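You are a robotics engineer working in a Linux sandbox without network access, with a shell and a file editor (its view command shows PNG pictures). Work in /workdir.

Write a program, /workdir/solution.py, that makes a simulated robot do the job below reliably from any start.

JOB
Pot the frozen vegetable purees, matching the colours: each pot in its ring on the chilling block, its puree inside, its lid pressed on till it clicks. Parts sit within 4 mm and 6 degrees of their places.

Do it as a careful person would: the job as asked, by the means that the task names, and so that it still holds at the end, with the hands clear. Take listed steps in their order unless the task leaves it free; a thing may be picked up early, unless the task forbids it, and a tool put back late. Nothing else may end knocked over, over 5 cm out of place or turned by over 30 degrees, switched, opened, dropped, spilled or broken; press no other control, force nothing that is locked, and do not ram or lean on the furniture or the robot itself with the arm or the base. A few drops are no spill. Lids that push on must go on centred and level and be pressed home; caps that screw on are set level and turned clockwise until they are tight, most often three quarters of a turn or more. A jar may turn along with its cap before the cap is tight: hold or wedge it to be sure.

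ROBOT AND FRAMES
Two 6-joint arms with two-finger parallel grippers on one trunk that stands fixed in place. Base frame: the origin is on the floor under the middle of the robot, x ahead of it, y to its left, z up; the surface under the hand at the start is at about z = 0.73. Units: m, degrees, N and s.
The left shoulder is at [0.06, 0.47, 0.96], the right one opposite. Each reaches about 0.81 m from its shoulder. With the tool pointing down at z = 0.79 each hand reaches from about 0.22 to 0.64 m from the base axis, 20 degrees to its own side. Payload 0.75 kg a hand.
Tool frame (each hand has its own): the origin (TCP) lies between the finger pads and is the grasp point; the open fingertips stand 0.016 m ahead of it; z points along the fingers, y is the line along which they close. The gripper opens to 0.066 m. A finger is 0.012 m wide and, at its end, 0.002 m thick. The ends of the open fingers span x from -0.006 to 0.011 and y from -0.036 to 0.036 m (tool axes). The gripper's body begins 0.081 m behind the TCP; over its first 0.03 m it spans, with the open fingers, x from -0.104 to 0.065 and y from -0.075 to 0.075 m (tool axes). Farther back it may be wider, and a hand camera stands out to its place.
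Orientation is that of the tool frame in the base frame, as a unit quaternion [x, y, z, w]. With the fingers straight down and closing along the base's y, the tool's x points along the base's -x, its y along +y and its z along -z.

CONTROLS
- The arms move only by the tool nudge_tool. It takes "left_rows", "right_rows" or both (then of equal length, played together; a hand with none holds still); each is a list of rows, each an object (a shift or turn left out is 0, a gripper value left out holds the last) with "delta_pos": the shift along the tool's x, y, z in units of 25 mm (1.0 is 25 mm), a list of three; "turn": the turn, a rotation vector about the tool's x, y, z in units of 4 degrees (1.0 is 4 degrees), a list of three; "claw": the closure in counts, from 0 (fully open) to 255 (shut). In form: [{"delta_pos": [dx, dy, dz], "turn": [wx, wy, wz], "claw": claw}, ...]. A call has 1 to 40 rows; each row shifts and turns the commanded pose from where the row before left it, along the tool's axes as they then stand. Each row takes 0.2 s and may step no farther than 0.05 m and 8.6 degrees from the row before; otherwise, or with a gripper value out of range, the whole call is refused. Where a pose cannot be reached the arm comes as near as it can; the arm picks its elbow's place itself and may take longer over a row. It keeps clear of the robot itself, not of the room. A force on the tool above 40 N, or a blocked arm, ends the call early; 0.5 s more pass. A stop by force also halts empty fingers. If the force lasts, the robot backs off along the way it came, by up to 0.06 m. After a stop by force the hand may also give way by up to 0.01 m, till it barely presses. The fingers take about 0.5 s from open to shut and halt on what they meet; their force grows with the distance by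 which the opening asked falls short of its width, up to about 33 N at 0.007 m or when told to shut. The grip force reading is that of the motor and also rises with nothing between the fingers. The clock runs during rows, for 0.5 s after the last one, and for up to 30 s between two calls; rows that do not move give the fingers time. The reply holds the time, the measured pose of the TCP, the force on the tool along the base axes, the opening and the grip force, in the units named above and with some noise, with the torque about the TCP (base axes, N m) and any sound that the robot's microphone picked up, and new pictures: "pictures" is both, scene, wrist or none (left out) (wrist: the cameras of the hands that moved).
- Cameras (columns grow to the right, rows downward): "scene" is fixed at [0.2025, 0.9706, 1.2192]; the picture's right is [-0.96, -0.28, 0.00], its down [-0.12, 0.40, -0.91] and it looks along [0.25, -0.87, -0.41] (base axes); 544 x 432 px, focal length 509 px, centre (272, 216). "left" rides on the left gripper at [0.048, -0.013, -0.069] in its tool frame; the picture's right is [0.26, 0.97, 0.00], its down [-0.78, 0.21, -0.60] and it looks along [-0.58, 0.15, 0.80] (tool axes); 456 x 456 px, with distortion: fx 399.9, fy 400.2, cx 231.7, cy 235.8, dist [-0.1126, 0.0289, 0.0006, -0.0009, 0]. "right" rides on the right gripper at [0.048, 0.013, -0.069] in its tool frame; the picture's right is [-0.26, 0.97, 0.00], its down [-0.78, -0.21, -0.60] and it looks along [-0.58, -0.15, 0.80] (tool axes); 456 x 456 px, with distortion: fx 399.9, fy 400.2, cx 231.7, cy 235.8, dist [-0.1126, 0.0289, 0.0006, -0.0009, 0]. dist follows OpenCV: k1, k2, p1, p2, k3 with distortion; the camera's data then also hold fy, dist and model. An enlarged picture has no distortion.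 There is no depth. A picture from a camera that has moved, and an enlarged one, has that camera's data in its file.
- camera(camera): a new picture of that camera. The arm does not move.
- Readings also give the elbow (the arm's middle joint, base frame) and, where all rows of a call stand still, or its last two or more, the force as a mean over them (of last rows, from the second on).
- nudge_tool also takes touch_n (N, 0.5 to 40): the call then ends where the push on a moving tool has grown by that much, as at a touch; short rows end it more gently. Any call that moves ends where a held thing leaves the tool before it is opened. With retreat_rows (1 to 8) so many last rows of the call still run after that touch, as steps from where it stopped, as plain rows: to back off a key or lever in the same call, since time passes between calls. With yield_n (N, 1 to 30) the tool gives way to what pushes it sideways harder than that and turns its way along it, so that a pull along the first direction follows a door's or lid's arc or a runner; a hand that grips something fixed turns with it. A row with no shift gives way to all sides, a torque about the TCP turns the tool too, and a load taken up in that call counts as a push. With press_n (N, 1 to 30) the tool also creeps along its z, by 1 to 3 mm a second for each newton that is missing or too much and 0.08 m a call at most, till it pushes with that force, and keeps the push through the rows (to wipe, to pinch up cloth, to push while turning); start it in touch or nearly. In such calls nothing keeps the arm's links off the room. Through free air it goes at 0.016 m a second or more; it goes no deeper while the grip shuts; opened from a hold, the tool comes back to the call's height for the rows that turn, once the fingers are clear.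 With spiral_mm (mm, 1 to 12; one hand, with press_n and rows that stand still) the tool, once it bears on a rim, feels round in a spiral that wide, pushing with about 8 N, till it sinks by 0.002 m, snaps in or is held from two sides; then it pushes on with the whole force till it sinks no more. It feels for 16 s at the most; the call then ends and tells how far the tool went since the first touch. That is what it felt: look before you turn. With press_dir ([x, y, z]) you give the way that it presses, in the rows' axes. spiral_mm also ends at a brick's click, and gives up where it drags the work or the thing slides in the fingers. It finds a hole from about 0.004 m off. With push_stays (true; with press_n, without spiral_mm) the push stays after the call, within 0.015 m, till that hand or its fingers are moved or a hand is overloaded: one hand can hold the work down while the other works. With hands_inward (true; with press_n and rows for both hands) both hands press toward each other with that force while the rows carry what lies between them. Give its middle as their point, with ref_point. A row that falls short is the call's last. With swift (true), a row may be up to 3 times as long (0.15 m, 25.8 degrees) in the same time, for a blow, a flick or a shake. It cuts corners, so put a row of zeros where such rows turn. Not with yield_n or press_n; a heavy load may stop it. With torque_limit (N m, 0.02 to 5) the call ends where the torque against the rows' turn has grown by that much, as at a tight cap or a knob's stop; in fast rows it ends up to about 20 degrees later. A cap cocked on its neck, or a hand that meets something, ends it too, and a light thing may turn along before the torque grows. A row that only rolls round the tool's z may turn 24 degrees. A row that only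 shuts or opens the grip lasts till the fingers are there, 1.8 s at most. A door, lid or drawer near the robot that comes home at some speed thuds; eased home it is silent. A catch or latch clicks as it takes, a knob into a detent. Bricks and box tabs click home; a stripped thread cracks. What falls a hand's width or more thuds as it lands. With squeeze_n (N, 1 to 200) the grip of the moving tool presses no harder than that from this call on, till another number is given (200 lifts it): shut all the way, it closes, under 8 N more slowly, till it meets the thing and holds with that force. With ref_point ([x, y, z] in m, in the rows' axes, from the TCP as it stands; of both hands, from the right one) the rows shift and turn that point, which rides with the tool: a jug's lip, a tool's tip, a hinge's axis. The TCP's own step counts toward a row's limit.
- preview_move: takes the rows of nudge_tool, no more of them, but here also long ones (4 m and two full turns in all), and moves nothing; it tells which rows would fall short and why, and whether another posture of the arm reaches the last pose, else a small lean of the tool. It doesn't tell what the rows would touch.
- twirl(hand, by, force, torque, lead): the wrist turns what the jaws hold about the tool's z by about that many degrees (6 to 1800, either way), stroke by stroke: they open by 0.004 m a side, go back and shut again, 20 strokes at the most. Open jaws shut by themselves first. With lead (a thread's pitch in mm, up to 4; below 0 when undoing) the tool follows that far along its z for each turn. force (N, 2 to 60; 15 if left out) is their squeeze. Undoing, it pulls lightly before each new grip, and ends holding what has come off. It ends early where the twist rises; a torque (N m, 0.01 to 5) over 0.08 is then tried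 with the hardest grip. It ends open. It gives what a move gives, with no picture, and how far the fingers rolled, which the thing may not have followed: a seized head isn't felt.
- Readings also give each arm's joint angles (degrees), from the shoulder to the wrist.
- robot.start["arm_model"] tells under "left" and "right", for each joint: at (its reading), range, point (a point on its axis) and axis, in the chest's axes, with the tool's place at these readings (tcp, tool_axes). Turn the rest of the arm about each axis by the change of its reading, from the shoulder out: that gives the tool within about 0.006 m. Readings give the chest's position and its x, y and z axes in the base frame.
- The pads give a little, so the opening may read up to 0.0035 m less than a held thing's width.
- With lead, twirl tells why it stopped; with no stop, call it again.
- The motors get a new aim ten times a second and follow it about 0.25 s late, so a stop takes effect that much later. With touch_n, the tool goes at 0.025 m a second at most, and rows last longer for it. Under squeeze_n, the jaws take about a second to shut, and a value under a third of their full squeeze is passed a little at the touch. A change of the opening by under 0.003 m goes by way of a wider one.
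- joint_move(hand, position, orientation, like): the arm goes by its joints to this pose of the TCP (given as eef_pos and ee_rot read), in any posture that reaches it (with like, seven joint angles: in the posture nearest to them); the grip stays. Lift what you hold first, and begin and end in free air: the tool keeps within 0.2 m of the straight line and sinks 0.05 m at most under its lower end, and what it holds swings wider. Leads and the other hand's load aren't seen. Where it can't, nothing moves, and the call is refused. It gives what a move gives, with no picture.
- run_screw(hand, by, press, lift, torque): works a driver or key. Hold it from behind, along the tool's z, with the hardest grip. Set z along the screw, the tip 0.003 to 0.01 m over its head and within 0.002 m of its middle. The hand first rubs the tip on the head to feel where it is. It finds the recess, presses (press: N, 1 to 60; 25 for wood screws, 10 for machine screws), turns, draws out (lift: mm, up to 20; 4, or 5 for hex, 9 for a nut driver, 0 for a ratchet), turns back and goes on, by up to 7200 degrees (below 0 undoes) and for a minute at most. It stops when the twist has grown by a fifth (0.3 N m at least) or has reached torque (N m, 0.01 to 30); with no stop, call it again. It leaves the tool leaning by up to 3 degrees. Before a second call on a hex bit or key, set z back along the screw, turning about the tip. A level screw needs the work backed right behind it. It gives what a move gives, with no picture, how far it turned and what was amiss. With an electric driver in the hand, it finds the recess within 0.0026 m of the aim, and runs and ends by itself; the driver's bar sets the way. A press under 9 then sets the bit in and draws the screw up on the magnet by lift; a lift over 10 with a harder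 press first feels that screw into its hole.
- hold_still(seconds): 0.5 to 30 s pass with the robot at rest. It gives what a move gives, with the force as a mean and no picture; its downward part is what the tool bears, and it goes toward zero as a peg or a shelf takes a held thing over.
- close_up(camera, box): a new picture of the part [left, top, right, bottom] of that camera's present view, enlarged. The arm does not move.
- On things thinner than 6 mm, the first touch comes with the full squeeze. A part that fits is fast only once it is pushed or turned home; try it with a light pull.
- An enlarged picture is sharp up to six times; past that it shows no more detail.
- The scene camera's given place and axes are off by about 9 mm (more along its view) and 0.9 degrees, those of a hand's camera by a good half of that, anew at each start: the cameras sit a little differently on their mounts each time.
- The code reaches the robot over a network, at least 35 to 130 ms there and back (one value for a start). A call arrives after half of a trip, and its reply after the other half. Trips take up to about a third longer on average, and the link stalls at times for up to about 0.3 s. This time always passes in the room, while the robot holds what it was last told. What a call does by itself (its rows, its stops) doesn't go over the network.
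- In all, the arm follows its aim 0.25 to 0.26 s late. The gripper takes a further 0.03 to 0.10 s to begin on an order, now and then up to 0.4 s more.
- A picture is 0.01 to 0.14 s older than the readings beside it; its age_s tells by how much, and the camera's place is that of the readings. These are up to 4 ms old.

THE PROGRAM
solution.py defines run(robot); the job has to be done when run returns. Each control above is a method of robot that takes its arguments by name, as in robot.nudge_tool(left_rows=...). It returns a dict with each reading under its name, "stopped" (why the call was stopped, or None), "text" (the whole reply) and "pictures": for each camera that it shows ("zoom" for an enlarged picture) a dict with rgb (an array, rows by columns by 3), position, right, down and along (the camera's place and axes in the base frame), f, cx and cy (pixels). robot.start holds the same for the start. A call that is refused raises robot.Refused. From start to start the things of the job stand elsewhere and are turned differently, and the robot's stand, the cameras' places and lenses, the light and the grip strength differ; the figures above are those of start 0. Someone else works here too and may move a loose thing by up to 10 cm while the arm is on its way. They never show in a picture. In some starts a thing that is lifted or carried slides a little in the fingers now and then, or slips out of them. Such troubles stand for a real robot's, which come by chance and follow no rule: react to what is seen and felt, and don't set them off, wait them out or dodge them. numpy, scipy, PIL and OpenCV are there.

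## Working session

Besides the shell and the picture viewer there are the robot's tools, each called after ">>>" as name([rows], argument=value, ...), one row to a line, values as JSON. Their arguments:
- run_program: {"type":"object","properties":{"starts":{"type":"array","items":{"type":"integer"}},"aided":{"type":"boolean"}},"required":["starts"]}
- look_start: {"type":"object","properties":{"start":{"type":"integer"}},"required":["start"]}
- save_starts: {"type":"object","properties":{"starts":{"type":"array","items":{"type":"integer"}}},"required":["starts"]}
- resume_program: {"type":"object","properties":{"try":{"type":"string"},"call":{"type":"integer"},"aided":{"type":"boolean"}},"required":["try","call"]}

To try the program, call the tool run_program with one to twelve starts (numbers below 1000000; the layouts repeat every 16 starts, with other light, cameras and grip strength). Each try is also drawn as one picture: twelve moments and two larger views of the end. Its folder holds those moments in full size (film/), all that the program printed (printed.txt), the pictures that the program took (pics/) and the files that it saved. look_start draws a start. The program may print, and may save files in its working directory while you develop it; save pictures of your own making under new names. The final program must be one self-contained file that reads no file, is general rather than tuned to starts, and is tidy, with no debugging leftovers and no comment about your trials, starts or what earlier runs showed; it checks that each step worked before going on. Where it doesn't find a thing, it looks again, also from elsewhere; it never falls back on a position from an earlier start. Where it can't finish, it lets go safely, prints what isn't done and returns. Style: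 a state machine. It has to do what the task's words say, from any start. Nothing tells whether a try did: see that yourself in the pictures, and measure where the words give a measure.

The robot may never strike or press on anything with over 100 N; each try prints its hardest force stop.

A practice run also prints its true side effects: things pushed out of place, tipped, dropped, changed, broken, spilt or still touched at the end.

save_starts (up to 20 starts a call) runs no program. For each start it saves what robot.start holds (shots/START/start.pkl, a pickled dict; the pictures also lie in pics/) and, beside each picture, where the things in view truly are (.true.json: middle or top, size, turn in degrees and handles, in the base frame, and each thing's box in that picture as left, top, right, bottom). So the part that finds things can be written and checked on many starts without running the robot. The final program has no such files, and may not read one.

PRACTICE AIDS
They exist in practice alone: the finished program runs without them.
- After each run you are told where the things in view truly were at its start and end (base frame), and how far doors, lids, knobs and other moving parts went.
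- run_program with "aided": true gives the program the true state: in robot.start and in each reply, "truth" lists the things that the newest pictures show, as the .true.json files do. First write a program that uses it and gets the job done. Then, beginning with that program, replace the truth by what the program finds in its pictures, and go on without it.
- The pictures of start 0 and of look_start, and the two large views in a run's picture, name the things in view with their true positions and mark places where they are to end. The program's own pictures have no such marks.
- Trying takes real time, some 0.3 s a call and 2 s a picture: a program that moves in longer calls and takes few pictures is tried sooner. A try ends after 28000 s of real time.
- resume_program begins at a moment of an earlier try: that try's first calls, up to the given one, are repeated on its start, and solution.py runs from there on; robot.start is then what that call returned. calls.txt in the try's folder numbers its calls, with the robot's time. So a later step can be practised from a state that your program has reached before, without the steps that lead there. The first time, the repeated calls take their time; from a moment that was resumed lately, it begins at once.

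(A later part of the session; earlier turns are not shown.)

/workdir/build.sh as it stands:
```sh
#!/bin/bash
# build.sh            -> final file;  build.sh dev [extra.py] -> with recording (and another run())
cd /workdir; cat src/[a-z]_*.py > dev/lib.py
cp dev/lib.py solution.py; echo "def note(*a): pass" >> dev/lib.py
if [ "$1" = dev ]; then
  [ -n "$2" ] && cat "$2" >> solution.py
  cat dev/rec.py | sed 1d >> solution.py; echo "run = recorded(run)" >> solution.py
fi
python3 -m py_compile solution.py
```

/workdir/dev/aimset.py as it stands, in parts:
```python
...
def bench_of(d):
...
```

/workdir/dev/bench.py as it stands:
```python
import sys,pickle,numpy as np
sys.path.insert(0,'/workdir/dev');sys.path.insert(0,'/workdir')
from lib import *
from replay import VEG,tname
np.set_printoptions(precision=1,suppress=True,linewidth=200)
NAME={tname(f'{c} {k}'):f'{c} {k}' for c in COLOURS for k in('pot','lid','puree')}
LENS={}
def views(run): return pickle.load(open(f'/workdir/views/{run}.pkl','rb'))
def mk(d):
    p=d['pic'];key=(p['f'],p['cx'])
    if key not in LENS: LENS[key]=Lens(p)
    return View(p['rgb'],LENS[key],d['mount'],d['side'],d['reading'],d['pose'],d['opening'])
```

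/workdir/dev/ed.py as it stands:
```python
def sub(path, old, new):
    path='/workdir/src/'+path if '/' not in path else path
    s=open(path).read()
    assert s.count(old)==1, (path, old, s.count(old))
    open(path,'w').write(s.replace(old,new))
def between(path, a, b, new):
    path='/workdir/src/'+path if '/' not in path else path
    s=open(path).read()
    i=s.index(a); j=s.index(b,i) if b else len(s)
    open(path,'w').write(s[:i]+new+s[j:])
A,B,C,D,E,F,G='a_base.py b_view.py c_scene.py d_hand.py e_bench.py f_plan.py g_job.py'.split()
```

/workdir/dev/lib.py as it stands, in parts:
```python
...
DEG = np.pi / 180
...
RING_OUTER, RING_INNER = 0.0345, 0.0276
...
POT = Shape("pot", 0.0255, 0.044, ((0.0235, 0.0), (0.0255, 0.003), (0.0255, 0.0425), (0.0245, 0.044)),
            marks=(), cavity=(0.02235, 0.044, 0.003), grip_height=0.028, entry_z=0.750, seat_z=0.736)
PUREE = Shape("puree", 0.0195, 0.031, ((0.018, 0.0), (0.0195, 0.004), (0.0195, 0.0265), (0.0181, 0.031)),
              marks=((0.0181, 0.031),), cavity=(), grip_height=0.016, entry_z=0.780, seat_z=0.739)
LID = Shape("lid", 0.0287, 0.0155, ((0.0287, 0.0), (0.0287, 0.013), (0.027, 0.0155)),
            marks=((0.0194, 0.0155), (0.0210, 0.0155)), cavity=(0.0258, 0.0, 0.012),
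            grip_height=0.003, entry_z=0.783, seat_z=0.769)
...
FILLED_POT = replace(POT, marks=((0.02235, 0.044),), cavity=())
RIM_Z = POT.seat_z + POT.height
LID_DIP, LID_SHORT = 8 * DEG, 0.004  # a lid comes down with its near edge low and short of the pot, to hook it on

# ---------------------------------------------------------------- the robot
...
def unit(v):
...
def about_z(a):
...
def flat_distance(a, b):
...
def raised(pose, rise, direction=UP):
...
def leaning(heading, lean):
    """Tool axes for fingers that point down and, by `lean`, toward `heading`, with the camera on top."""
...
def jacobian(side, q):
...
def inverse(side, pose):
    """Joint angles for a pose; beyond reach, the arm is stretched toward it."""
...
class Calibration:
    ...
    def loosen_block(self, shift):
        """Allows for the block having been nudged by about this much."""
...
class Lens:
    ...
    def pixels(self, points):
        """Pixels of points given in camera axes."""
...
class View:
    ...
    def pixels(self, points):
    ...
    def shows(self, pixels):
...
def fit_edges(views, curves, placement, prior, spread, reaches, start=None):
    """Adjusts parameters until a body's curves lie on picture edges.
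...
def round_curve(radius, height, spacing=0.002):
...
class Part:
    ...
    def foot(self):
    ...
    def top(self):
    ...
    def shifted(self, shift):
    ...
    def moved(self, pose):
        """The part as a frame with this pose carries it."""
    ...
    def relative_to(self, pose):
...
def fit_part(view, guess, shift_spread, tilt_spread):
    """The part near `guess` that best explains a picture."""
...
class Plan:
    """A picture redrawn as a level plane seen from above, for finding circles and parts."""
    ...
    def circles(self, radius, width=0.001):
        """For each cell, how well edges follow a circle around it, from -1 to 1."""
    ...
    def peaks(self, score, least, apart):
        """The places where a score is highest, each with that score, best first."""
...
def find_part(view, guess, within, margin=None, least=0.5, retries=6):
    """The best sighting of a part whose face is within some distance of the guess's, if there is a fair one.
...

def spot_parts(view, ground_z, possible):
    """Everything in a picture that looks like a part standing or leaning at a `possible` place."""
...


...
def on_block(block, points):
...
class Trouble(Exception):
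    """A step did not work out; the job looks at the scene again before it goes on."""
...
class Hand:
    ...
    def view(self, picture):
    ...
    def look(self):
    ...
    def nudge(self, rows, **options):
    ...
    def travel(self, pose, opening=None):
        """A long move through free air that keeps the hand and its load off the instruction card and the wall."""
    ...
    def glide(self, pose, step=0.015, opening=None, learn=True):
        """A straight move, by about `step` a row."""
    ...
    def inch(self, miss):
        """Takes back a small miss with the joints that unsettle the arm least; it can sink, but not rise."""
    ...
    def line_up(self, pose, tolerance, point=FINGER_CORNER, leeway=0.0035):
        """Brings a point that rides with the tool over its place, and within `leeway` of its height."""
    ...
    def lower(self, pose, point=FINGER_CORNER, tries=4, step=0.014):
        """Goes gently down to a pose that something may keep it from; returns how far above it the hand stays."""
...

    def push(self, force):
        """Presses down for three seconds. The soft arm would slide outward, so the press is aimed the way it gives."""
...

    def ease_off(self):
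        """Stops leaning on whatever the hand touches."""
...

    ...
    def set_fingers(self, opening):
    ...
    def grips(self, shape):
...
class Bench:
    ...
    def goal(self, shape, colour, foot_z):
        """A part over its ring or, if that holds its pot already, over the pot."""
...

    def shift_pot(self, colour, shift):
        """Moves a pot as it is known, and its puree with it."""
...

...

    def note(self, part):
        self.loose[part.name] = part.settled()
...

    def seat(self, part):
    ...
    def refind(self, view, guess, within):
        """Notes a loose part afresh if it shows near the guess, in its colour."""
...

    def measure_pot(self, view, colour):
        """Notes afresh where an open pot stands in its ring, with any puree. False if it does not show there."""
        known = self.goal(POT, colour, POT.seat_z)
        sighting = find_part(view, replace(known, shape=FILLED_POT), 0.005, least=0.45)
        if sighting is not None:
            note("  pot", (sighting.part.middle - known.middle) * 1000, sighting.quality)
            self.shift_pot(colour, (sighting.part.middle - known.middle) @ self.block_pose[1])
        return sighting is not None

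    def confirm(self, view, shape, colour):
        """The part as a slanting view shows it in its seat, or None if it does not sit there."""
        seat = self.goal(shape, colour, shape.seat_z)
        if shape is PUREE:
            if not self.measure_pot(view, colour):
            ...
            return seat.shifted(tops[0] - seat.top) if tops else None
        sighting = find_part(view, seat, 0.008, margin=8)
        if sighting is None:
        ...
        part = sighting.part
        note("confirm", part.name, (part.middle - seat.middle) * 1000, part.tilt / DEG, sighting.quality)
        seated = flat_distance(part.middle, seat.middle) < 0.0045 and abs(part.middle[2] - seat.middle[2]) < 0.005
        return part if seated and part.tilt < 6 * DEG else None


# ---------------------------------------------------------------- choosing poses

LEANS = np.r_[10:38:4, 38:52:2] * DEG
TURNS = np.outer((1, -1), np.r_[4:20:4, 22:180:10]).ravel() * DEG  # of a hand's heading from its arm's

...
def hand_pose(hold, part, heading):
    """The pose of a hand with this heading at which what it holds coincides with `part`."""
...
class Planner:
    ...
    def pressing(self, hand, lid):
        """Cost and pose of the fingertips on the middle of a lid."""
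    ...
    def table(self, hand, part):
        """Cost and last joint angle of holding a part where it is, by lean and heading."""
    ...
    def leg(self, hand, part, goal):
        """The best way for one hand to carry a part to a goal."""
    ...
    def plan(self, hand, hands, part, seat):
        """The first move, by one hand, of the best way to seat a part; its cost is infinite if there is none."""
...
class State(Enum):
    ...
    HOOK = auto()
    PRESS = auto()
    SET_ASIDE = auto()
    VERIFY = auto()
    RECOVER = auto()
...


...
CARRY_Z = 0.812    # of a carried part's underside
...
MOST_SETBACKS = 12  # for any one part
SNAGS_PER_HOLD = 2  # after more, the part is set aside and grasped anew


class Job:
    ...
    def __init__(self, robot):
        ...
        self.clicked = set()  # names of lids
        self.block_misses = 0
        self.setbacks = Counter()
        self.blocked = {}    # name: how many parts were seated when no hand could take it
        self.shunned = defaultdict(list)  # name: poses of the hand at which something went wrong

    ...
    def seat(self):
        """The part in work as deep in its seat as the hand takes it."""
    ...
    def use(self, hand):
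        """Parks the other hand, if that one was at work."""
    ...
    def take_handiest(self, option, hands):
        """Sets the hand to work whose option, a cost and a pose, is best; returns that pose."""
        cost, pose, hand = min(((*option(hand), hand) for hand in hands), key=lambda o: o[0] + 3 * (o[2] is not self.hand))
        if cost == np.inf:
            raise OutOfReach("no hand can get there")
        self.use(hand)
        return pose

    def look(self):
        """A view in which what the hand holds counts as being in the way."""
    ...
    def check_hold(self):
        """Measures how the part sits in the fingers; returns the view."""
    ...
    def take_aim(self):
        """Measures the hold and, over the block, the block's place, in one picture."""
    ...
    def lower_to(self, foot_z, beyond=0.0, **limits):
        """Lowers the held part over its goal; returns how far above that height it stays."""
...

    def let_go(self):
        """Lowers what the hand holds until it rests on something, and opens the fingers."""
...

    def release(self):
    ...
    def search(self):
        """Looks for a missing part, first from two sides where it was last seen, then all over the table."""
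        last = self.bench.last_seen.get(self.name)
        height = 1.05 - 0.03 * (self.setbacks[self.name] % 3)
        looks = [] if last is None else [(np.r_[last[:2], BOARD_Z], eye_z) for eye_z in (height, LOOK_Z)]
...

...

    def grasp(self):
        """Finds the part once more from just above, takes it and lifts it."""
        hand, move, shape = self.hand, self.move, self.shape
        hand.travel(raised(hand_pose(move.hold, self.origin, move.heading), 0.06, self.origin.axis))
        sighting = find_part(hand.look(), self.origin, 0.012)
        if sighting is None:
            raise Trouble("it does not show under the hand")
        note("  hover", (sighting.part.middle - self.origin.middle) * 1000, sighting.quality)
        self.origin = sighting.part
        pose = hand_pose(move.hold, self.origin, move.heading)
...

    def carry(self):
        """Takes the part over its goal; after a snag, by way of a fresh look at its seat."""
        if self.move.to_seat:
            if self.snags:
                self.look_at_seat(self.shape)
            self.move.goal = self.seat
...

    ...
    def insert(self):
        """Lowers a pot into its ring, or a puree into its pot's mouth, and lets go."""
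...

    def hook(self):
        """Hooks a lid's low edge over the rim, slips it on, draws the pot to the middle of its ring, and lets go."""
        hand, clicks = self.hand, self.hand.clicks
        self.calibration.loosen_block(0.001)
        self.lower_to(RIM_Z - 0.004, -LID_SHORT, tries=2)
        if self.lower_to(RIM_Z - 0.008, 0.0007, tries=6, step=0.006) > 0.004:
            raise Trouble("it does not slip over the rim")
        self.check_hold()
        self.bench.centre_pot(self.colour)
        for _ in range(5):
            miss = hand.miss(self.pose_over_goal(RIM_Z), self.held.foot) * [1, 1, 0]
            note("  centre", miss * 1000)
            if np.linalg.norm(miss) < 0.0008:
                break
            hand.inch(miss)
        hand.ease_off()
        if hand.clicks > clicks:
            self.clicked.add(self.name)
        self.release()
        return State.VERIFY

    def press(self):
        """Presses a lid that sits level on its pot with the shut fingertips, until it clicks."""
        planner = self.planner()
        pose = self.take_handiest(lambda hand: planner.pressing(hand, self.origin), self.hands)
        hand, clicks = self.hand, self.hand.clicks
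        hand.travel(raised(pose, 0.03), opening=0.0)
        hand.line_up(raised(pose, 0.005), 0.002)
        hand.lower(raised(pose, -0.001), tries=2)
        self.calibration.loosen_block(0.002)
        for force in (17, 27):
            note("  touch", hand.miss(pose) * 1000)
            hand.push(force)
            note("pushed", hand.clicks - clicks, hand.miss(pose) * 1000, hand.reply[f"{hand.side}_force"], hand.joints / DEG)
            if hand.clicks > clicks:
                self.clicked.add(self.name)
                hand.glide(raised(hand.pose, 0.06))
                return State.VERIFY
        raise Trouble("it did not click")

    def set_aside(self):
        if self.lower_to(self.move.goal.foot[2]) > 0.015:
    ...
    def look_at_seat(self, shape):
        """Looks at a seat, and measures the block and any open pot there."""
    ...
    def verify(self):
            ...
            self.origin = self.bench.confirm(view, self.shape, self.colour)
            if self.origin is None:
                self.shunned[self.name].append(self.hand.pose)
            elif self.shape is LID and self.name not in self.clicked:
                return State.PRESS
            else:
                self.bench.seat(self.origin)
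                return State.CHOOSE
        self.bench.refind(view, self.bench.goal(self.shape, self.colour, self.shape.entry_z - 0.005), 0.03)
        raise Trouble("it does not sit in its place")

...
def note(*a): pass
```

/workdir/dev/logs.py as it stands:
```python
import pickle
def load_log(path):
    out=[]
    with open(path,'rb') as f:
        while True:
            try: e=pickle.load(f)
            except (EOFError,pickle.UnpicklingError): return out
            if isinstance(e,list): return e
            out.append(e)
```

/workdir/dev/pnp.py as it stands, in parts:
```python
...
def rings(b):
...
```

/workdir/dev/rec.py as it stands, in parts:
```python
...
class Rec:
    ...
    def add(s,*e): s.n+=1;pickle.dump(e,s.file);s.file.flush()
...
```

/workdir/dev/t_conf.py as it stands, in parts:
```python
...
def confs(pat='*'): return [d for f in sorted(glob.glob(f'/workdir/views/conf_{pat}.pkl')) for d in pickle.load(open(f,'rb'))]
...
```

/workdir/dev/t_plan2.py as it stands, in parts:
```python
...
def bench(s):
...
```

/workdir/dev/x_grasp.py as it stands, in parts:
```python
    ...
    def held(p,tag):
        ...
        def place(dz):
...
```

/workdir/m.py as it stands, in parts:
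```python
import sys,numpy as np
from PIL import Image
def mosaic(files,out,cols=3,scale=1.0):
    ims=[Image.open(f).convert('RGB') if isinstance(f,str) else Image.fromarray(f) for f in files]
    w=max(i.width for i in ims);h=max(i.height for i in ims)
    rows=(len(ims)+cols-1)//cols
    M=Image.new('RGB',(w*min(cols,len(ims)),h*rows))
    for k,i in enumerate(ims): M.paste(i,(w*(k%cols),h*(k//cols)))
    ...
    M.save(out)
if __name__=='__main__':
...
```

```bash
cd /workdir/runs; grep -l "blocked purple puree" */notes.txt; cd ../dev; python3 - <<'E'
from replay import *
import glob
for f in sorted(glob.glob('/workdir/runs/0[12][0468]_*/log.pkl')):
    run=f.split('/')[-2]
    log=load_log(f);last={};moves=[]
    for i,(n,k,r) in enumerate(log):
        if isinstance(r,str): continue
        for t in r.get('truth',[]):
            c=np.array(t['centre']);p=last.get(t['name'])
            if p is not None and p[2]<.765 and c[2]<.765 and .015<np.linalg.norm(c-p)<.11 : moves.append('%d %s %s->%s d%.0f R%.3f'%(i,t['name'],p[:2].tolist(),c[:2].tolist(),np.linalg.norm(c-p)*1000,min(np.hypot(c[0]-.06,abs(c[1])-.47),9)))
            last[t['name']]=c
    if moves: print(run,*moves[:4],sep='\n    ')
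E
```

```text
016_start1/notes.txt
014_start0
    527 frozen beetroot puree [0.324, 0.007]->[0.292, 0.008] d32 R0.517
014_start4
    48 red freezer pot [0.301, 0.38]->[0.214, 0.339] d96 R0.202
014_start8
    128 green freezer pot [0.693, 0.361]->[0.75, 0.29] d91 R0.713
016_start0
    322 frozen beetroot puree [0.324, 0.007]->[0.296, 0.006] d28 R0.521
016_start1
    319 frozen beetroot puree [0.724, 0.258]->[0.776, 0.263] d52 R0.745
016_start14
    46 red freezer pot [0.371, 0.192]->[0.326, 0.162] d54 R0.407
016_start2
    50 red freezer pot [0.514, 0.274]->[0.587, 0.258] d75 R0.568
016_start6
    75 green freezer pot [0.759, 0.411]->[0.753, 0.465] d54 R0.693
018_start16
    152 purple freezer pot [0.374, 0.324]->[0.351, 0.409] d88 R0.297
018_start20
    120 orange freezer pot [0.713, 0.427]->[0.739, 0.345] d86 R0.690
018_start25
    69 red freezer pot [0.311, 0.106]->[0.252, 0.126] d62 R0.394
018_start26
    151 purple freezer pot [0.66, 0.305]->[0.602, 0.307] d58 R0.566
018_start31
    311 green pot lid [0.444, -0.379]->[0.513, -0.379] d69 R0.462
020_start36
    121 orange freezer pot [0.713, 0.427]->[0.762, 0.395] d59 R0.706
020_start37
    240 frozen tomato puree [0.324, 0.075]->[0.336, 0.152] d78 R0.421
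020_start38
    340 frozen pumpkin puree [0.296, 0.254]->[0.32, 0.179] d79 R0.390
020_start40
    116 purple freezer pot [0.518, 0.41]->[0.453, 0.345] d92 R0.412
020_start41
    67 red freezer pot [0.31, 0.105]->[0.239, 0.068] d80 R0.440
020_start42
    351 frozen pumpkin puree [0.315, 0.15]->[0.271, 0.11] d59 R0.417
020_start43
    167 yellow freezer pot [0.616, 0.014]->[0.554, 0.006] d63 R0.678
020_start45
    50 red freezer pot [0.386, 0.318]->[0.465, 0.313] d79 R0.434
020_start47
    153 white freezer pot [0.36, 0.204]->[0.336, 0.263] d64 R0.345
    699 frozen potato puree [0.395, 0.027]->[0.382, 0.017] d17 R0.556
```

```bash
cd /workdir/dev; awk -F'[][]' '$2>=312 && $2<=350' ../runs/016_start1/notes.txt | cut -c1-170; python3 r_track.py 016_start1 purple 314 345 puree | cut -c1-130
```

```text
[312] lower [-2.4  1.4 -0.4] [-7.7, 6.1, 1.5]
[312] lower [-2.4  1.4  0.2] [-7.7, 6.1, 1.5]
[316]   block 0.16 0.99 0.14
[316] puree [0.575 0.083 0.76 ] 0.89 [([-4.0, -1.0], 0.93), ([3.0, -1.0], 0.91)]
[318] plan purple puree [0.726 0.261 0.744] [-1.2  1.9 -0.1] tilt 0.00 left 1.58 lean 38.00 -33.41 True
[320] !!! purple puree, grasp: it does not show under the hand
[324] !!! blocked purple puree [0.797 0.268 0.745] [0. 0. 1.]
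[329] plan white puree [ 0.451 -0.349  0.752] [-1.3  3.1  1.8] tilt 0.00 right 0.08 lean 26.00 59.21 True
[331]   hover [-0.35  -0.473 -0.066] 0.85
[333]   steps 2
[334]   down [ 0.2 -0.8  1.9] [  7.3  25.3 122.   49.9  27.2  82.8]
[337]   hold [ 0.529 -0.474 -0.792] 0.09 0.80
[339]   hold [-2.  -0.2  2.2] 0.02 0.96
[339]   block 0.13 1.00 0.50
[341]   hold [-0.018  0.003  0.013] 0.01 0.96
[341]   block 0.13 0.98 0.21
314 nudge_ [ 724.0  258.0  745.0] t 0 [ 564.9   81.1  861.7] 0.0659 [   0.0    0.2   -2.5]
315 nudge_ [ 724.0  258.0  745.0] t 0 [ 571.9  124.6  865.4] 0.0659 [   1.3   -0.9    1.7]
316 camera [ 724.0  258.0  745.0] t 0
317 nudge_ [ 724.0  258.0  745.0] t 0 [ 680.0  281.4  869.7] 0.0659 [   9.5   -2.6   -2.2]
318 camera [ 724.0  258.0  745.0] t 0
319 nudge_ [ 776.0  263.0  745.0] t 0 [ 711.1  255.1  818.8] 0.0659 [  -9.3    3.0    1.0]
320 camera [ 784.0  264.0  745.0] t 0
321 nudge_ [ 796.0  265.0  745.0] t 0 [ 711.8  254.8  859.3] 0.0659 [   2.3   -0.5   -2.4]
322 joint_ [ 796.0  265.0  745.0] t 0 [ 384.0 -543.2 1057.8] 0.0659 [  -0.4    0.0   -1.1]
323 nudge_ [ 796.0  265.0  745.0] t 0 [ 700.6  302.6  869.3] 0.0659 [  -2.5    0.5    0.7]
324 camera [ 796.0  265.0  745.0] t 0
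325 nudge_ [ 796.0  265.0  745.0] t 0 [ 485.0  468.5 1003.0] 0.0659 [   5.2   -0.8    0.8]
326 nudge_ [ 796.0  265.0  745.0] t 0 [ 392.7  539.4 1062.0] 0.0659 [   4.4    0.0    1.2]
327 nudge_ [ 796.0  265.0  745.0] t 0 [ 408.9 -407.1  901.7] 0.0659 [  -0.1    0.6    1.1]
328 nudge_ [ 796.0  265.0  745.0] t 0 [ 440.4 -394.8  861.8] 0.0659 [  -4.5    0.7    1.0]
329 camera [ 796.0  265.0  745.0] t 0
330 nudge_ [ 796.0  265.0  745.0] t 0 [ 438.6 -351.5  828.8] 0.0659 [  -0.3   -0.8    1.8]
331 camera [ 796.0  265.0  745.0] t 0
332 nudge_ [ 796.0  265.0  745.0] t 0 [ 438.6 -351.8  791.1] 0.0659 [   0.8    0.3    2.2]
333 nudge_ [ 796.0  265.0  745.0] t 0 [ 438.8 -351.3  788.3] 0.0659 [   0.1   -0.2    2.3]
334 nudge_ [ 796.0  265.0  745.0] t 0 [ 438.5 -350.8  771.4] 0.0659 [  -3.6   -0.1    2.6]
335 nudge_ [ 796.0  265.0  745.0] t 0 [ 439.9 -350.5  772.3] 0.0372 [  -2.0   -0.3    3.0]
336 nudge_ [ 796.0  265.0  745.0] t 0 [ 436.7 -352.1  843.6] 0.0372 [  -0.4   -0.5   -4.0]
337 camera [ 796.0  265.0  745.0] t 0
338 nudge_ [ 796.0  265.0  745.0] t 0 [ 482.7  -11.0  842.3] 0.0372 [  -7.5   -8.1    0.7]
339 camera [ 796.0  265.0  745.0] t 0
340 nudge_ [ 796.0  265.0  745.0] t 0 [ 486.0   -9.5  825.9] 0.0372 [   1.1    2.1    1.3]
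341 camera [ 796.0  265.0  745.0] t 0
342 nudge_ [ 796.0  265.0  745.0] t 0 [ 484.5  -10.0  819.6] 0.0372 [  -1.0   -0.4    2.5]
343 nudge_ [ 796.0  265.0  745.0] t 0 [ 484.2  -11.4  817.2] 0.0372 [  -6.1   -2.7    0.9]
344 nudge_ [ 796.0  265.0  745.0] t 0 [ 485.9  -10.8  816.2] 0.0372 [   4.4    2.5    0.4]
345 nudge_ [ 796.0  265.0  745.0] t 0 [ 485.8  -10.8  816.0] 0.0372 [  -1.0    0.2   -0.2]
```

```bash
cd /workdir/dev; python3 - <<'E'
from replay import *
log=load_log('/workdir/runs/016_start1/log.pkl')
a=log[0][2]['arm_model']['left']
for k,v in a.items():
    if isinstance(v,list) and isinstance(v[0],dict):
        for j in v: print(j)
    else: print(k,v)
import lib as m
for z in (.75,.755,.76,.77):
  for lean in (40,50,55,60,65,70):
    best=None
    for R in np.arange(.70,.80,.001):
        tool=m.leaning(0,lean*m.DEG);pos=np.array([.06+R,.47,z])-tool@m.FINGER_CORNER
        q=m.inverse('left',(pos,tool))/m.DEG
        if q[1]<70 and q[2]>12: best=R,q
    print(z,lean,'%.3f'%best[0],best[1])
E
```

```text
at [45.41, 26.26, 0.0, 70.52, -0.01, 84.57, 45.08]
range [[-175.0, 175.0], [-104.0, 70.0], [0.0, 0.0], [2.0, 178.0], [-175.0, 175.0], [-105.0, 126.0], [-175.0, 175.0]]
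point [[0.06, 0.47, -0.048], [0.06, 0.47, 0.0], [0.06, 0.47, 0.0], [0.1907, 0.3374, 0.2427], [0.3301, 0.196, 0.2191], [0.3998, 0.1253, 0.2073], [0.3981, 0.1271, 0.1025]]
axis [[0.0, 0.0, -1.0], [0.7122, 0.702, 0.0], [0.0, 0.0, 0.0], [0.7122, 0.702, 0.0], [-0.6971, 0.7072, 0.1181], [0.7122, 0.702, 0.0001], [0.0165, -0.017, 0.9997]]
slides [False, False, False, False, False, False, False]
tcp [0.3966, 0.1287, 0.0076]
tool_axes [[-0.9999, 0.0049, 0.0158], [0.0051, 0.9998, 0.0169], [-0.0157, 0.017, -0.9997]]
0.75 40 0.725 [  0.    69.76  37.81   0.    32.43 180.  ]
0.75 50 0.742 [  0.    69.69  43.3    0.    17.   180.  ]
0.75 55 0.747 [  0.    69.73  46.33   0.     8.94 180.  ]
0.75 60 0.750 [  0.    70.    49.17   0.     0.84 180.  ]
0.75 65 0.748 [  0.    69.78  53.34 180.     8.12   0.  ]
0.75 70 0.744 [  0.    69.94  57.01 180.    16.96   0.  ]
0.755 40 0.727 [  0.    69.96  36.41   0.    33.64 180.  ]
0.755 50 0.744 [  0.    69.67  42.32   0.    18.01 180.  ]
0.755 55 0.750 [  0.    69.92  44.88   0.    10.2  180.  ]
0.755 60 0.752 [  0.    69.8   48.51   0.     1.7  180.  ]
0.755 65 0.752 [  0.    69.98  51.77 180.     6.75   0.  ]
0.755 70 0.747 [  0.    69.8   56.16 180.    15.95   0.  ]
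0.76 40 0.728 [  0.    69.77  35.79   0.    34.44 180.  ]
0.76 50 0.746 [  0.    69.68  41.27   0.    19.05 180.  ]
0.76 55 0.752 [  0.    69.84  44.     0.    11.16 180.  ]
0.76 60 0.755 [  0.   69.9  47.2   0.    2.9 180. ]
0.76 65 0.755 [  0.    69.97  50.67 180.     5.64   0.  ]
0.76 70 0.751 [  0.    69.9   54.76 180.    14.66   0.  ]
0.77 40 0.731 [  0.    69.96  33.43   0.    36.61 180.  ]
0.77 50 0.750 [  0.    69.82  38.94   0.    21.23 180.  ]
0.77 55 0.756 [  0.    69.77  42.08   0.    13.16 180.  ]
0.77 60 0.760 [  0.    69.93  45.     0.     5.06 180.  ]
0.77 65 0.760 [  0.    69.79  48.86 180.     3.65   0.  ]
0.77 70 0.758 [  0.    69.99  52.27 180.    12.26   0.  ]
```

```bash
cd /workdir; python3 - <<'E'
import sys;sys.path.insert(0,'dev')
from ed import *
sub(A,'''RIM_Z = POT.seat_z + POT.height
''','''RIM_Z = POT.seat_z + POT.height
CLOSED_Z = 0.7835  # of the top of a lid that has clicked
''')
between(D,'''    def push(self, force):''','''    def ease_off(self):''','''    def push(self, forces):
        """Presses down with one force after another until something clicks, and backs off. True if it clicked.

        The soft arm would slide along what it presses, so it goes in and out along the line on which it gives.
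        """
        levers = jacobian(self.side, self.joints)[:3]
        back, clicks = unit(levers @ (self.COMPLIANCE * levers[2])) @ self.pose[1], self.clicks
        for force in forces:
            if self.clicks == clicks:
                self.nudge([{}] * 15, press_n=force, press_dir=(-back).tolist())
                note("pushed", force, self.clicks - clicks, self.reply[f"{self.side}_force"], self.joints / DEG)
        self.nudge([{"delta_pos": (0.35 * back).tolist()}] * 8)
        self.command, self.adrift = self.reading, True
        return self.clicks > clicks

''')
between(E,'''    def shift_pot(self''','''    def note(self, part):''','''    def off_centre(self, part):
        """How far, in a level plane, a part is from the middle of its ring."""
        return (part.middle - on_block(self.calibration.block, self.rings[part.colour])) * [1, 1, 0]

''')
between(E,'''    def measure_pot(self''','''    def confirm(self''','''    def measure_pot(self, view, colour):
        """Notes afresh where an open pot stands in its ring. False if it does not show there."""
        known = self.goal(POT, colour, POT.seat_z)
        sighting = find_part(view, replace(known, shape=FILLED_POT), 0.005, least=0.6)
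        if sighting is not None:
            note("  pot", (sighting.part.middle - known.middle) * 1000, sighting.quality)
            self.seat(replace(sighting.part, shape=POT))
        return sighting is not None

''')
between(E,'''        note("confirm", part.name''',None,'''        note("confirm", part.name, (part.middle - seat.middle) * 1000, part.tilt / DEG, sighting.quality)
        if part.tilt > 6 * DEG or abs(part.middle[2] - seat.middle[2]) > 0.005:
            return None
        if shape is LID:  # its height is better known than measured
            ray = part.top - view.eye
            part = part.shifted(ray * (CLOSED_Z - part.top[2]) / ray[2])
        note("  off", self.off_centre(part) * 1000)
        return part if np.linalg.norm(self.off_centre(part)) < 0.004 else None
''')
sub(G,'''    PRESS = auto()
''','''    PRESS = auto()
    CENTRE = auto()
''')
sub(G,'''SNAGS_PER_HOLD = 2  # after more, the part is set aside and grasped anew
''','''SNAGS_PER_HOLD = 2  # after more, the part is set aside and grasped anew
CENTRED = 0.0012    # a closed pot this near the middle of its ring has its puree within 4 mm of it too
''')
sub(G,'''        self.block_misses = 0
        self.setbacks = Counter()
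''','''        self.centrings = Counter()
        self.block_misses = 0
        self.setbacks = Counter()
''')
between(G,'''    def grasp(self):''','''    def carry(self):''','''    def grasp(self):
        """Takes the part and lifts it."""
        self.close_on_part()
        del self.bench.loose[self.name]
        self.hand.glide(raised(self.hand.pose, max(CARRY_Z - self.origin.foot[2], 0.03)))
        self.check_hold()
        return State.CARRY

''')
sub(G,'''    def let_go(self):''','''    def close_on_part(self):
        """Finds the part once more from just above, and shuts the fingers on it."""
        hand, move, shape = self.hand, self.move, self.shape
        hand.travel(raised(hand_pose(move.hold, self.origin, move.heading), 0.06, self.origin.axis))
        sighting = find_part(hand.look(), self.origin, 0.012)
        if sighting is None:
            raise Trouble("it does not show under the hand")
        note("  hover", (sighting.part.middle - self.origin.middle) * 1000, sighting.quality)
        self.origin = sighting.part
        pose = hand_pose(move.hold, self.origin, move.heading)
        hand.line_up(raised(pose, shape.height - shape.grip_height + 0.008, self.origin.axis), 0.002)
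        if hand.lower(pose) > 0.004:
            raise Trouble("the fingers met something on the way down")
        note("  down", hand.miss(pose) * 1000, hand.joints / DEG)
        hold = self.origin.relative_to(hand.pose)
        hand.set_fingers(0.0)
        if not hand.grips(shape):
            raise Trouble("the fingers did not close on it")
        self.held, self.snags = replace(hold, middle=hold.middle * [1, 0, 1], axis=unit(hold.axis * [1, 0, 1])), 0

    def let_go(self):''')
sub(G,'''"""Takes the part over its goal; after a snag, by way of a fresh look at its seat."""''','''"""Takes the part over its goal; after a setback, by way of a fresh look at its seat."""''')
sub(G,'''            if self.snags:
                self.look_at_seat''','''            if self.setbacks[self.name]:
                self.look_at_seat''')
between(G,'''    def hook(self):''','''    def set_aside(self):''','''    def hook(self):
        """Hooks a lid's low edge over the rim and slips it on, as far as the pot can give way in its ring, and lets go."""
        hand, clicks = self.hand, self.hand.clicks
        play = RING_INNER - POT.radius - self.bench.off_centre(self.seat) @ about_z(self.move.heading)[:, 0]
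        self.calibration.loosen_block(0.001)
        self.lower_to(RIM_Z - 0.004, -LID_SHORT, tries=2)
        if self.lower_to(RIM_Z - 0.009, play + 0.0005, tries=6, step=0.005) > 0.005:
            raise Trouble("it does not slip over the rim")
        hand.ease_off()
        if hand.clicks > clicks:
            self.clicked.add(self.name)
        self.release()
        return State.VERIFY

    def press(self):
        """Presses a lid that sits level on its pot with the shut fingertips, until it clicks."""
        planner = self.planner()
        pose = self.take_handiest(lambda hand: planner.pressing(hand, self.origin), self.hands)
        self.hand.travel(raised(pose, 0.03), opening=0.0)
        self.hand.line_up(raised(pose, 0.007), 0.002)
        self.hand.lower(pose, tries=2)
        self.calibration.loosen_block(0.001)
        note("  touch", self.hand.miss(pose) * 1000)
        if not self.hand.push((17, 27)):
            raise Trouble("it did not click")
        self.clicked.add(self.name)
        return State.VERIFY

    def centre(self):
        """Takes a closed pot by its lid and, without lifting it, slides it to the middle of its ring."""
        self.centrings[self.name] += 1
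        planner = self.planner()
        self.move = self.take_handiest(lambda hand: ((move := planner.leg(hand, self.origin, self.origin)).cost, move), self.hands)
        self.close_on_part()
        try:
            self.take_aim()
            for _ in range(6):
                miss = self.bench.off_centre(self.held.moved(self.hand.pose))
                note("  centre", miss * 1000)
                if np.linalg.norm(miss) < 0.0005:
                    break
                self.hand.inch(miss)
        finally:
            self.release()
        return State.VERIFY

''')
sub(G,'''"""Sets the hand to work whose option, a cost and a pose, is best; returns that pose."""
        cost, pose, hand = min''','''"""Sets the hand to work whose option, a cost and a way of doing something, is best; returns that way."""
        cost, way, hand = min''')
sub(G,'''        self.use(hand)
        return pose
''','''        self.use(hand)
        return way
''')
between(G,'''            if self.origin is None:
                self.shunned[self.name].append(self.hand.pose)''','''        self.bench.refind(view, self.bench.goal''','''            if self.origin is None:
                self.shunned[self.name].append(self.hand.pose)
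            elif self.shape is LID and self.name not in self.clicked:
                return State.PRESS
            else:
                self.bench.seat(self.origin)
                centred = self.shape is not LID or np.linalg.norm(self.bench.off_centre(self.origin)) < CENTRED
                return State.CHOOSE if centred or self.centrings[self.name] >= 2 else State.CENTRE
''')
sub(G,'''        """Looks for a missing part, first from two sides where it was last seen, then all over the table."""
        last = self.bench.last_seen.get(self.name)
''','''        """Looks for a missing part: in its seat if it was near there, where it was last seen, and all over the table."""
        last = self.bench.last_seen.get(self.name)
        if last is not None and flat_distance(last, self.seat.middle) < 0.08:
            if self.bench.confirm(self.look_at_seat(self.shape), self.shape, self.colour):
                return State.VERIFY
''')
E
./build.sh dev; python3 dev/check.py dev/lib.py; cd dev; cat > t_conf4.py <<'E'
from t_conf import *
n=0
for d in confs():
    if d['shape']!='pot': continue
    v=mk(d);b=bench_of(d);p=b.confirm(v,POT,d['colour'])
    if p is None: print('no pot',d['run'],d['i']);continue
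    b.seat(p);n+=1
    for shape in (PUREE,LID):
        if b.confirm(v,shape,d['colour']): print('FALSE',shape.name,d['run'],d['i'],d['colour'])
print(n);n=0
for d in confs():
    if d['shape']!='puree': continue
    v=mk(d);b=bench_of(d);n+=1
    if not b.confirm(v,PUREE,d['colour']): print('no puree',d['run'],d['i'])
    if b.confirm(v,LID,d['colour']): print('FALSE lid',d['run'],d['i'],d['colour'])
print(n)
E
python3 t_conf4.py
```

```text
undefined set()
unused ['survey', 'choose', 'search', 'approach', 'grasp', 'carry', 'aim', 'insert', 'hook', 'press', 'set_aside', 'verify', 'recover', 'inspect']
unknown attrs {'Refused', 'nudge_tool', 'joint_move', 'camera'}
FALSE puree 016_start0 117 green
FALSE puree 016_start0 146 orange
FALSE puree 016_start0 169 purple
FALSE lid 016_start0 169 purple
FALSE puree 016_start0 198 white
FALSE puree 016_start0 221 yellow
FALSE puree 016_start1 148 green
FALSE puree 016_start1 171 orange
FALSE puree 016_start1 192 purple
FALSE puree 016_start1 218 white
FALSE lid 016_start1 218 white
FALSE puree 016_start1 242 yellow
FALSE lid 016_start1 242 yellow
FALSE puree 016_start10 116 green
FALSE puree 016_start10 142 orange
FALSE puree 016_start10 166 purple
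FALSE puree 016_start10 188 white
FALSE puree 016_start10 212 yellow
FALSE puree 016_start11 67 red
FALSE puree 016_start11 114 orange
FALSE puree 016_start11 136 purple
FALSE puree 016_start11 165 white
FALSE lid 016_start11 165 white
FALSE puree 016_start11 190 yellow
FALSE puree 016_start12 69 red
FALSE puree 016_start12 102 green
FALSE puree 016_start12 124 orange
FALSE puree 016_start12 152 purple
FALSE puree 016_start12 178 white
FALSE puree 016_start12 211 yellow
FALSE puree 016_start13 68 red
FALSE puree 016_start13 88 green
FALSE puree 016_start13 111 orange
FALSE puree 016_start13 134 purple
FALSE puree 016_start13 159 white
FALSE puree 016_start13 188 yellow
FALSE puree 016_start14 73 red
FALSE puree 016_start14 105 green
FALSE puree 016_start14 176 purple
FALSE puree 016_start14 210 white
FALSE puree 016_start2 130 green
FALSE puree 016_start2 152 orange
FALSE puree 016_start2 174 purple
FALSE puree 016_start2 198 white
FALSE puree 016_start2 219 yellow
48
FALSE lid 016_start1 391 yellow
FALSE lid 016_start14 397 white
48
```

```bash
cd /workdir/dev; cat > t_conf5.py <<'E'
from t_conf import *
from show import draw,label
R=defaultdict(list);ims=[]
def disc(v,b,c):
    seat=b.goal(PUREE,c,PUREE.seat_z);plan=Plan(v,seat.top[2],seat.top,.035)
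    pk=[(p,s) for p,s in plan.peaks(plan.circles(.0181),.2,.002) if flat_distance(p,seat.top)<.005]
    pot=b.goal(POT,c,POT.seat_z);f=fit_part(v,pot,.001,.5*DEG).fit
    if not pk: return [0,0,0,f.support.get('floor',-1)]
    best=None
    for p,_ in pk[:3]:
        fit=fit_edges([v],lambda *_:{'top':round_curve(.0181,0.)},lambda _,x:(v.axes.T,v.axes.T@(p+x-v.eye)),np.zeros(3),np.eye(3)*.002**2,(4,3,2,2))
        if best is None or fit.evidence>best.evidence: best=fit
    return [pk[0][1],best.support['top'],best.evidence/57,f.support.get('floor',-1)]
for d in confs():
    v=mk(d);b=bench_of(d);c=d['colour']
    if d['shape']=='pot': b.seat(b.confirm(v,POT,c))
    if d['shape']=='puree': b.measure_pot(v,c)
    if d['shape']!='lid': R['puree',d['shape']].append(disc(v,b,c))
    seat=b.goal(LID,c,LID.seat_z);s=find_part(v,seat,.008,8,least=0)
    if s and v.shows(v.pixels(seat.top[None]))[0]: R['lid',d['shape']].append([s.quality,s.fit.evidence/100,s.fit.support.get('mark',0),s.fit.support['outline']])
np.set_printoptions(precision=2)
for k,A in R.items():
    print(k,len(A));print(np.quantile(A,[0,.03,.1,.5,.9,.97,1],axis=0).T)
E
python3 t_conf5.py
```

```text
('puree', 'pot') 48
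[[ 0.    0.    0.    0.71  0.82  0.83  0.85]
 [ 0.    0.    0.    0.36  0.5   0.51  0.56]
 [-0.14 -0.11 -0.1  -0.    0.08  0.11  0.12]
 [ 0.36  0.41  0.57  0.88  0.97  1.    1.  ]]
('lid', 'pot') 48
[[0.36 0.39 0.41 0.48 0.56 0.58 0.59]
 [0.04 0.05 0.06 0.16 0.36 0.4  0.44]
 [0.19 0.21 0.23 0.33 0.52 0.64 0.71]
 [0.38 0.42 0.44 0.58 0.77 0.83 0.88]]
('puree', 'puree') 48
[[0.84 0.85 0.87 0.92 0.95 0.96 0.97]
 [0.79 0.81 0.88 1.   1.   1.   1.  ]
 [0.4  0.43 0.49 0.61 0.64 0.65 0.65]
 [0.12 0.12 0.15 0.27 0.36 0.4  0.44]]
('lid', 'puree') 48
[[0.46 0.47 0.49 0.56 0.62 0.64 0.67]
 [0.11 0.16 0.2  0.34 0.44 0.47 0.49]
 [0.29 0.3  0.32 0.4  0.51 0.57 0.73]
 [0.43 0.49 0.56 0.71 0.82 0.89 0.96]]
('lid', 'lid') 49
[[0.61 0.66 0.69 0.75 0.86 0.89 0.96]
 [0.25 0.29 0.35 0.54 0.73 0.79 0.86]
 [0.56 0.56 0.58 0.68 0.78 0.83 0.94]
 [0.68 0.71 0.75 0.84 0.94 0.97 1.  ]]
```

```bash
cd /workdir/dev; cat > t_conf6.py <<'E'
from t_conf import *
R=defaultdict(list)
for d in confs():
    v=mk(d);b=bench_of(d);c=d['colour']
    if d['shape']=='pot': continue
    seat=b.goal(LID,c,LID.seat_z);s=find_part(v,seat,.008,8,least=0)
    o=find_part(v,replace(b.goal(POT,c,POT.seat_z),shape=FILLED_POT),.005,least=0)
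    if s and v.shows(v.pixels(seat.top[None]))[0]: R[d['shape']].append([s.quality,o.quality if o else 0,s.quality-o.quality,(s.fit.evidence-o.fit.evidence)/100])
np.set_printoptions(precision=2)
for k,A in R.items():
    print(k,len(A));print(np.quantile(A,[0,.03,.1,.5,.9,.97,1],axis=0).T)
E
python3 t_conf6.py
```

```text
puree 48
[[ 0.46  0.47  0.49  0.56  0.62  0.63  0.65]
 [ 0.78  0.8   0.82  0.9   0.94  0.95  0.95]
 [-0.44 -0.42 -0.4  -0.33 -0.26 -0.2  -0.18]
 [-0.58 -0.56 -0.53 -0.44 -0.35 -0.32 -0.18]]
lid 49
[[0.61 0.66 0.69 0.75 0.86 0.89 0.96]
 [0.33 0.33 0.35 0.4  0.45 0.48 0.64]
 [0.02 0.24 0.29 0.36 0.46 0.49 0.57]
 [0.07 0.22 0.28 0.48 0.63 0.71 0.74]]
```

```bash
cd /workdir; python3 - <<'E'
import sys;sys.path.insert(0,'dev')
from ed import *
sub(E,'0.005, least=0.6)','0.005, least=0.7)')
between(E,'''        seat = self.goal(shape, colour, shape.seat_z)
        if shape is PUREE:''','''        sighting = find_part(view, seat, 0.008, margin=8)''','''        is_open = shape is not POT and self.measure_pot(view, colour)
        seat = self.goal(shape, colour, shape.seat_z)
        if is_open or shape is PUREE:
            return seat if is_open and shape is PUREE and circle_support(view, seat.top, PUREE.marks[0][0]) > 0.68 else None
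''')
sub(C,'''def spot_parts(view''','''def circle_support(view, place, radius):
    """The share of its length that shows, of the clearest level circle within 5 mm of a place."""
    plan = Plan(view, place[2], place, radius + 0.017)
    middles = [peak for peak, _ in plan.peaks(plan.circles(radius), 0.3, 0.002) if flat_distance(peak, place) < 0.005]
    fits = [fit_edges([view], lambda *_: {"circle": round_curve(radius, 0.0)},
                      lambda _, values: (view.axes.T, view.axes.T @ (values - view.eye)),
                      middle, np.eye(3) * 0.002 ** 2, (4, 3, 2, 2)) for middle in middles]
    note("  disc", [round(float(fit.support["circle"]), 2) for fit in fits])
    return max((fit.support["circle"] for fit in fits), default=0.0)


def spot_parts(view''')
E
./build.sh dev; cd dev; python3 t_conf4.py; python3 t_conf3.py | tail -3
```

```text
48
48
53
[-0.74  0.08 -0.35  0.08  1.84  0.47  0.05 -0.04]
[1.16 0.63 0.78 0.63 1.34 0.22 1.1  1.02]
```

>>> resume_program(try="020_start43", call=346, aided=true)

```text
start 43: the program ran to its end; ended at 1116 s after 346 calls; force stops 0; side effects: none; picture: runs/022_start43/film.png
truly, at the start (base frame, m): chilling block middle [0.382, 0.018, 0.74], turned -1.0 degrees; orange freezer pot middle [0.369, 0.184, 0.757], turned 38.0 degrees; frozen carrot puree middle [0.362, -0.125, 0.745], turned 0.0 degrees; green freezer pot middle [0.424, 0.466, 0.757], turned -5.0 degrees; frozen pea puree middle [0.331, -0.3, 0.745], turned -94.0 degrees; red freezer pot middle [0.559, 0.436, 0.761], turned -98.0 degrees; frozen tomato puree middle [0.474, 0.3, 0.754], turned 145.0 degrees; yellow freezer pot middle [0.616, 0.014, 0.752], turned 164.0 degrees; frozen pumpkin puree middle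 [0.561, 0.101, 0.745], turned -107.0 degrees; white freezer pot middle [0.715, 0.521, 0.752], turned 6.0 degrees; frozen potato puree middle [0.479, -0.317, 0.754], turned 85.0 degrees; purple freezer pot middle [0.6, 0.353, 0.761], turned -93.0 degrees; frozen beetroot puree middle [0.317, 0.4, 0.745], turned 95.0 degrees; orange pot lid middle [0.612, -0.244, 0.747], turned 69.0 degrees; green pot lid middle [0.305, -0.377, 0.738], turned 65.0 degrees; red pot lid middle [0.48, -0.177, 0.747], turned 117.0 degrees
truly, at the end (base frame, m): chilling block middle [0.382, 0.019, 0.74], turned -1.0 degrees; orange freezer pot middle [0.302, 0.063, 0.758], turned 12.0 degrees; frozen carrot puree middle [0.303, 0.063, 0.755], turned 18.0 degrees; green freezer pot middle [0.382, 0.061, 0.758], turned -77.0 degrees; frozen pea puree middle [0.381, 0.064, 0.755], turned -96.0 degrees; red freezer pot middle [0.465, 0.058, 0.758], turned -143.0 degrees; yellow freezer pot middle [0.299, -0.02, 0.758], turned 140.0 degrees; frozen pumpkin puree middle [0.3, -0.021, 0.755], turned -166.0 degrees; white freezer pot middle [0.382, -0.023, 0.758], turned -59.0 degrees; frozen potato puree middle [0.38, -0.021, 0.755], turned 103.0 degrees; purple freezer pot middle [0.463, -0.026, 0.758], turned -134.0 degrees; green pot lid middle [0.382, 0.061, 0.776], turned 64.0 degrees; red pot lid middle [0.465, 0.058, 0.776], turned 119.0 degrees; yellow pot lid middle [0.299, -0.02, 0.776], turned 37.0 degrees; white pot lid middle [0.382, -0.023, 0.776], turned 63.0 degrees; purple pot lid middle [0.463, -0.026, 0.776], turned -81.0 degrees
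[346] !!! All six pots are filled and their lids have clicked. | real 695 s, cpu 30 s, calls 346
```

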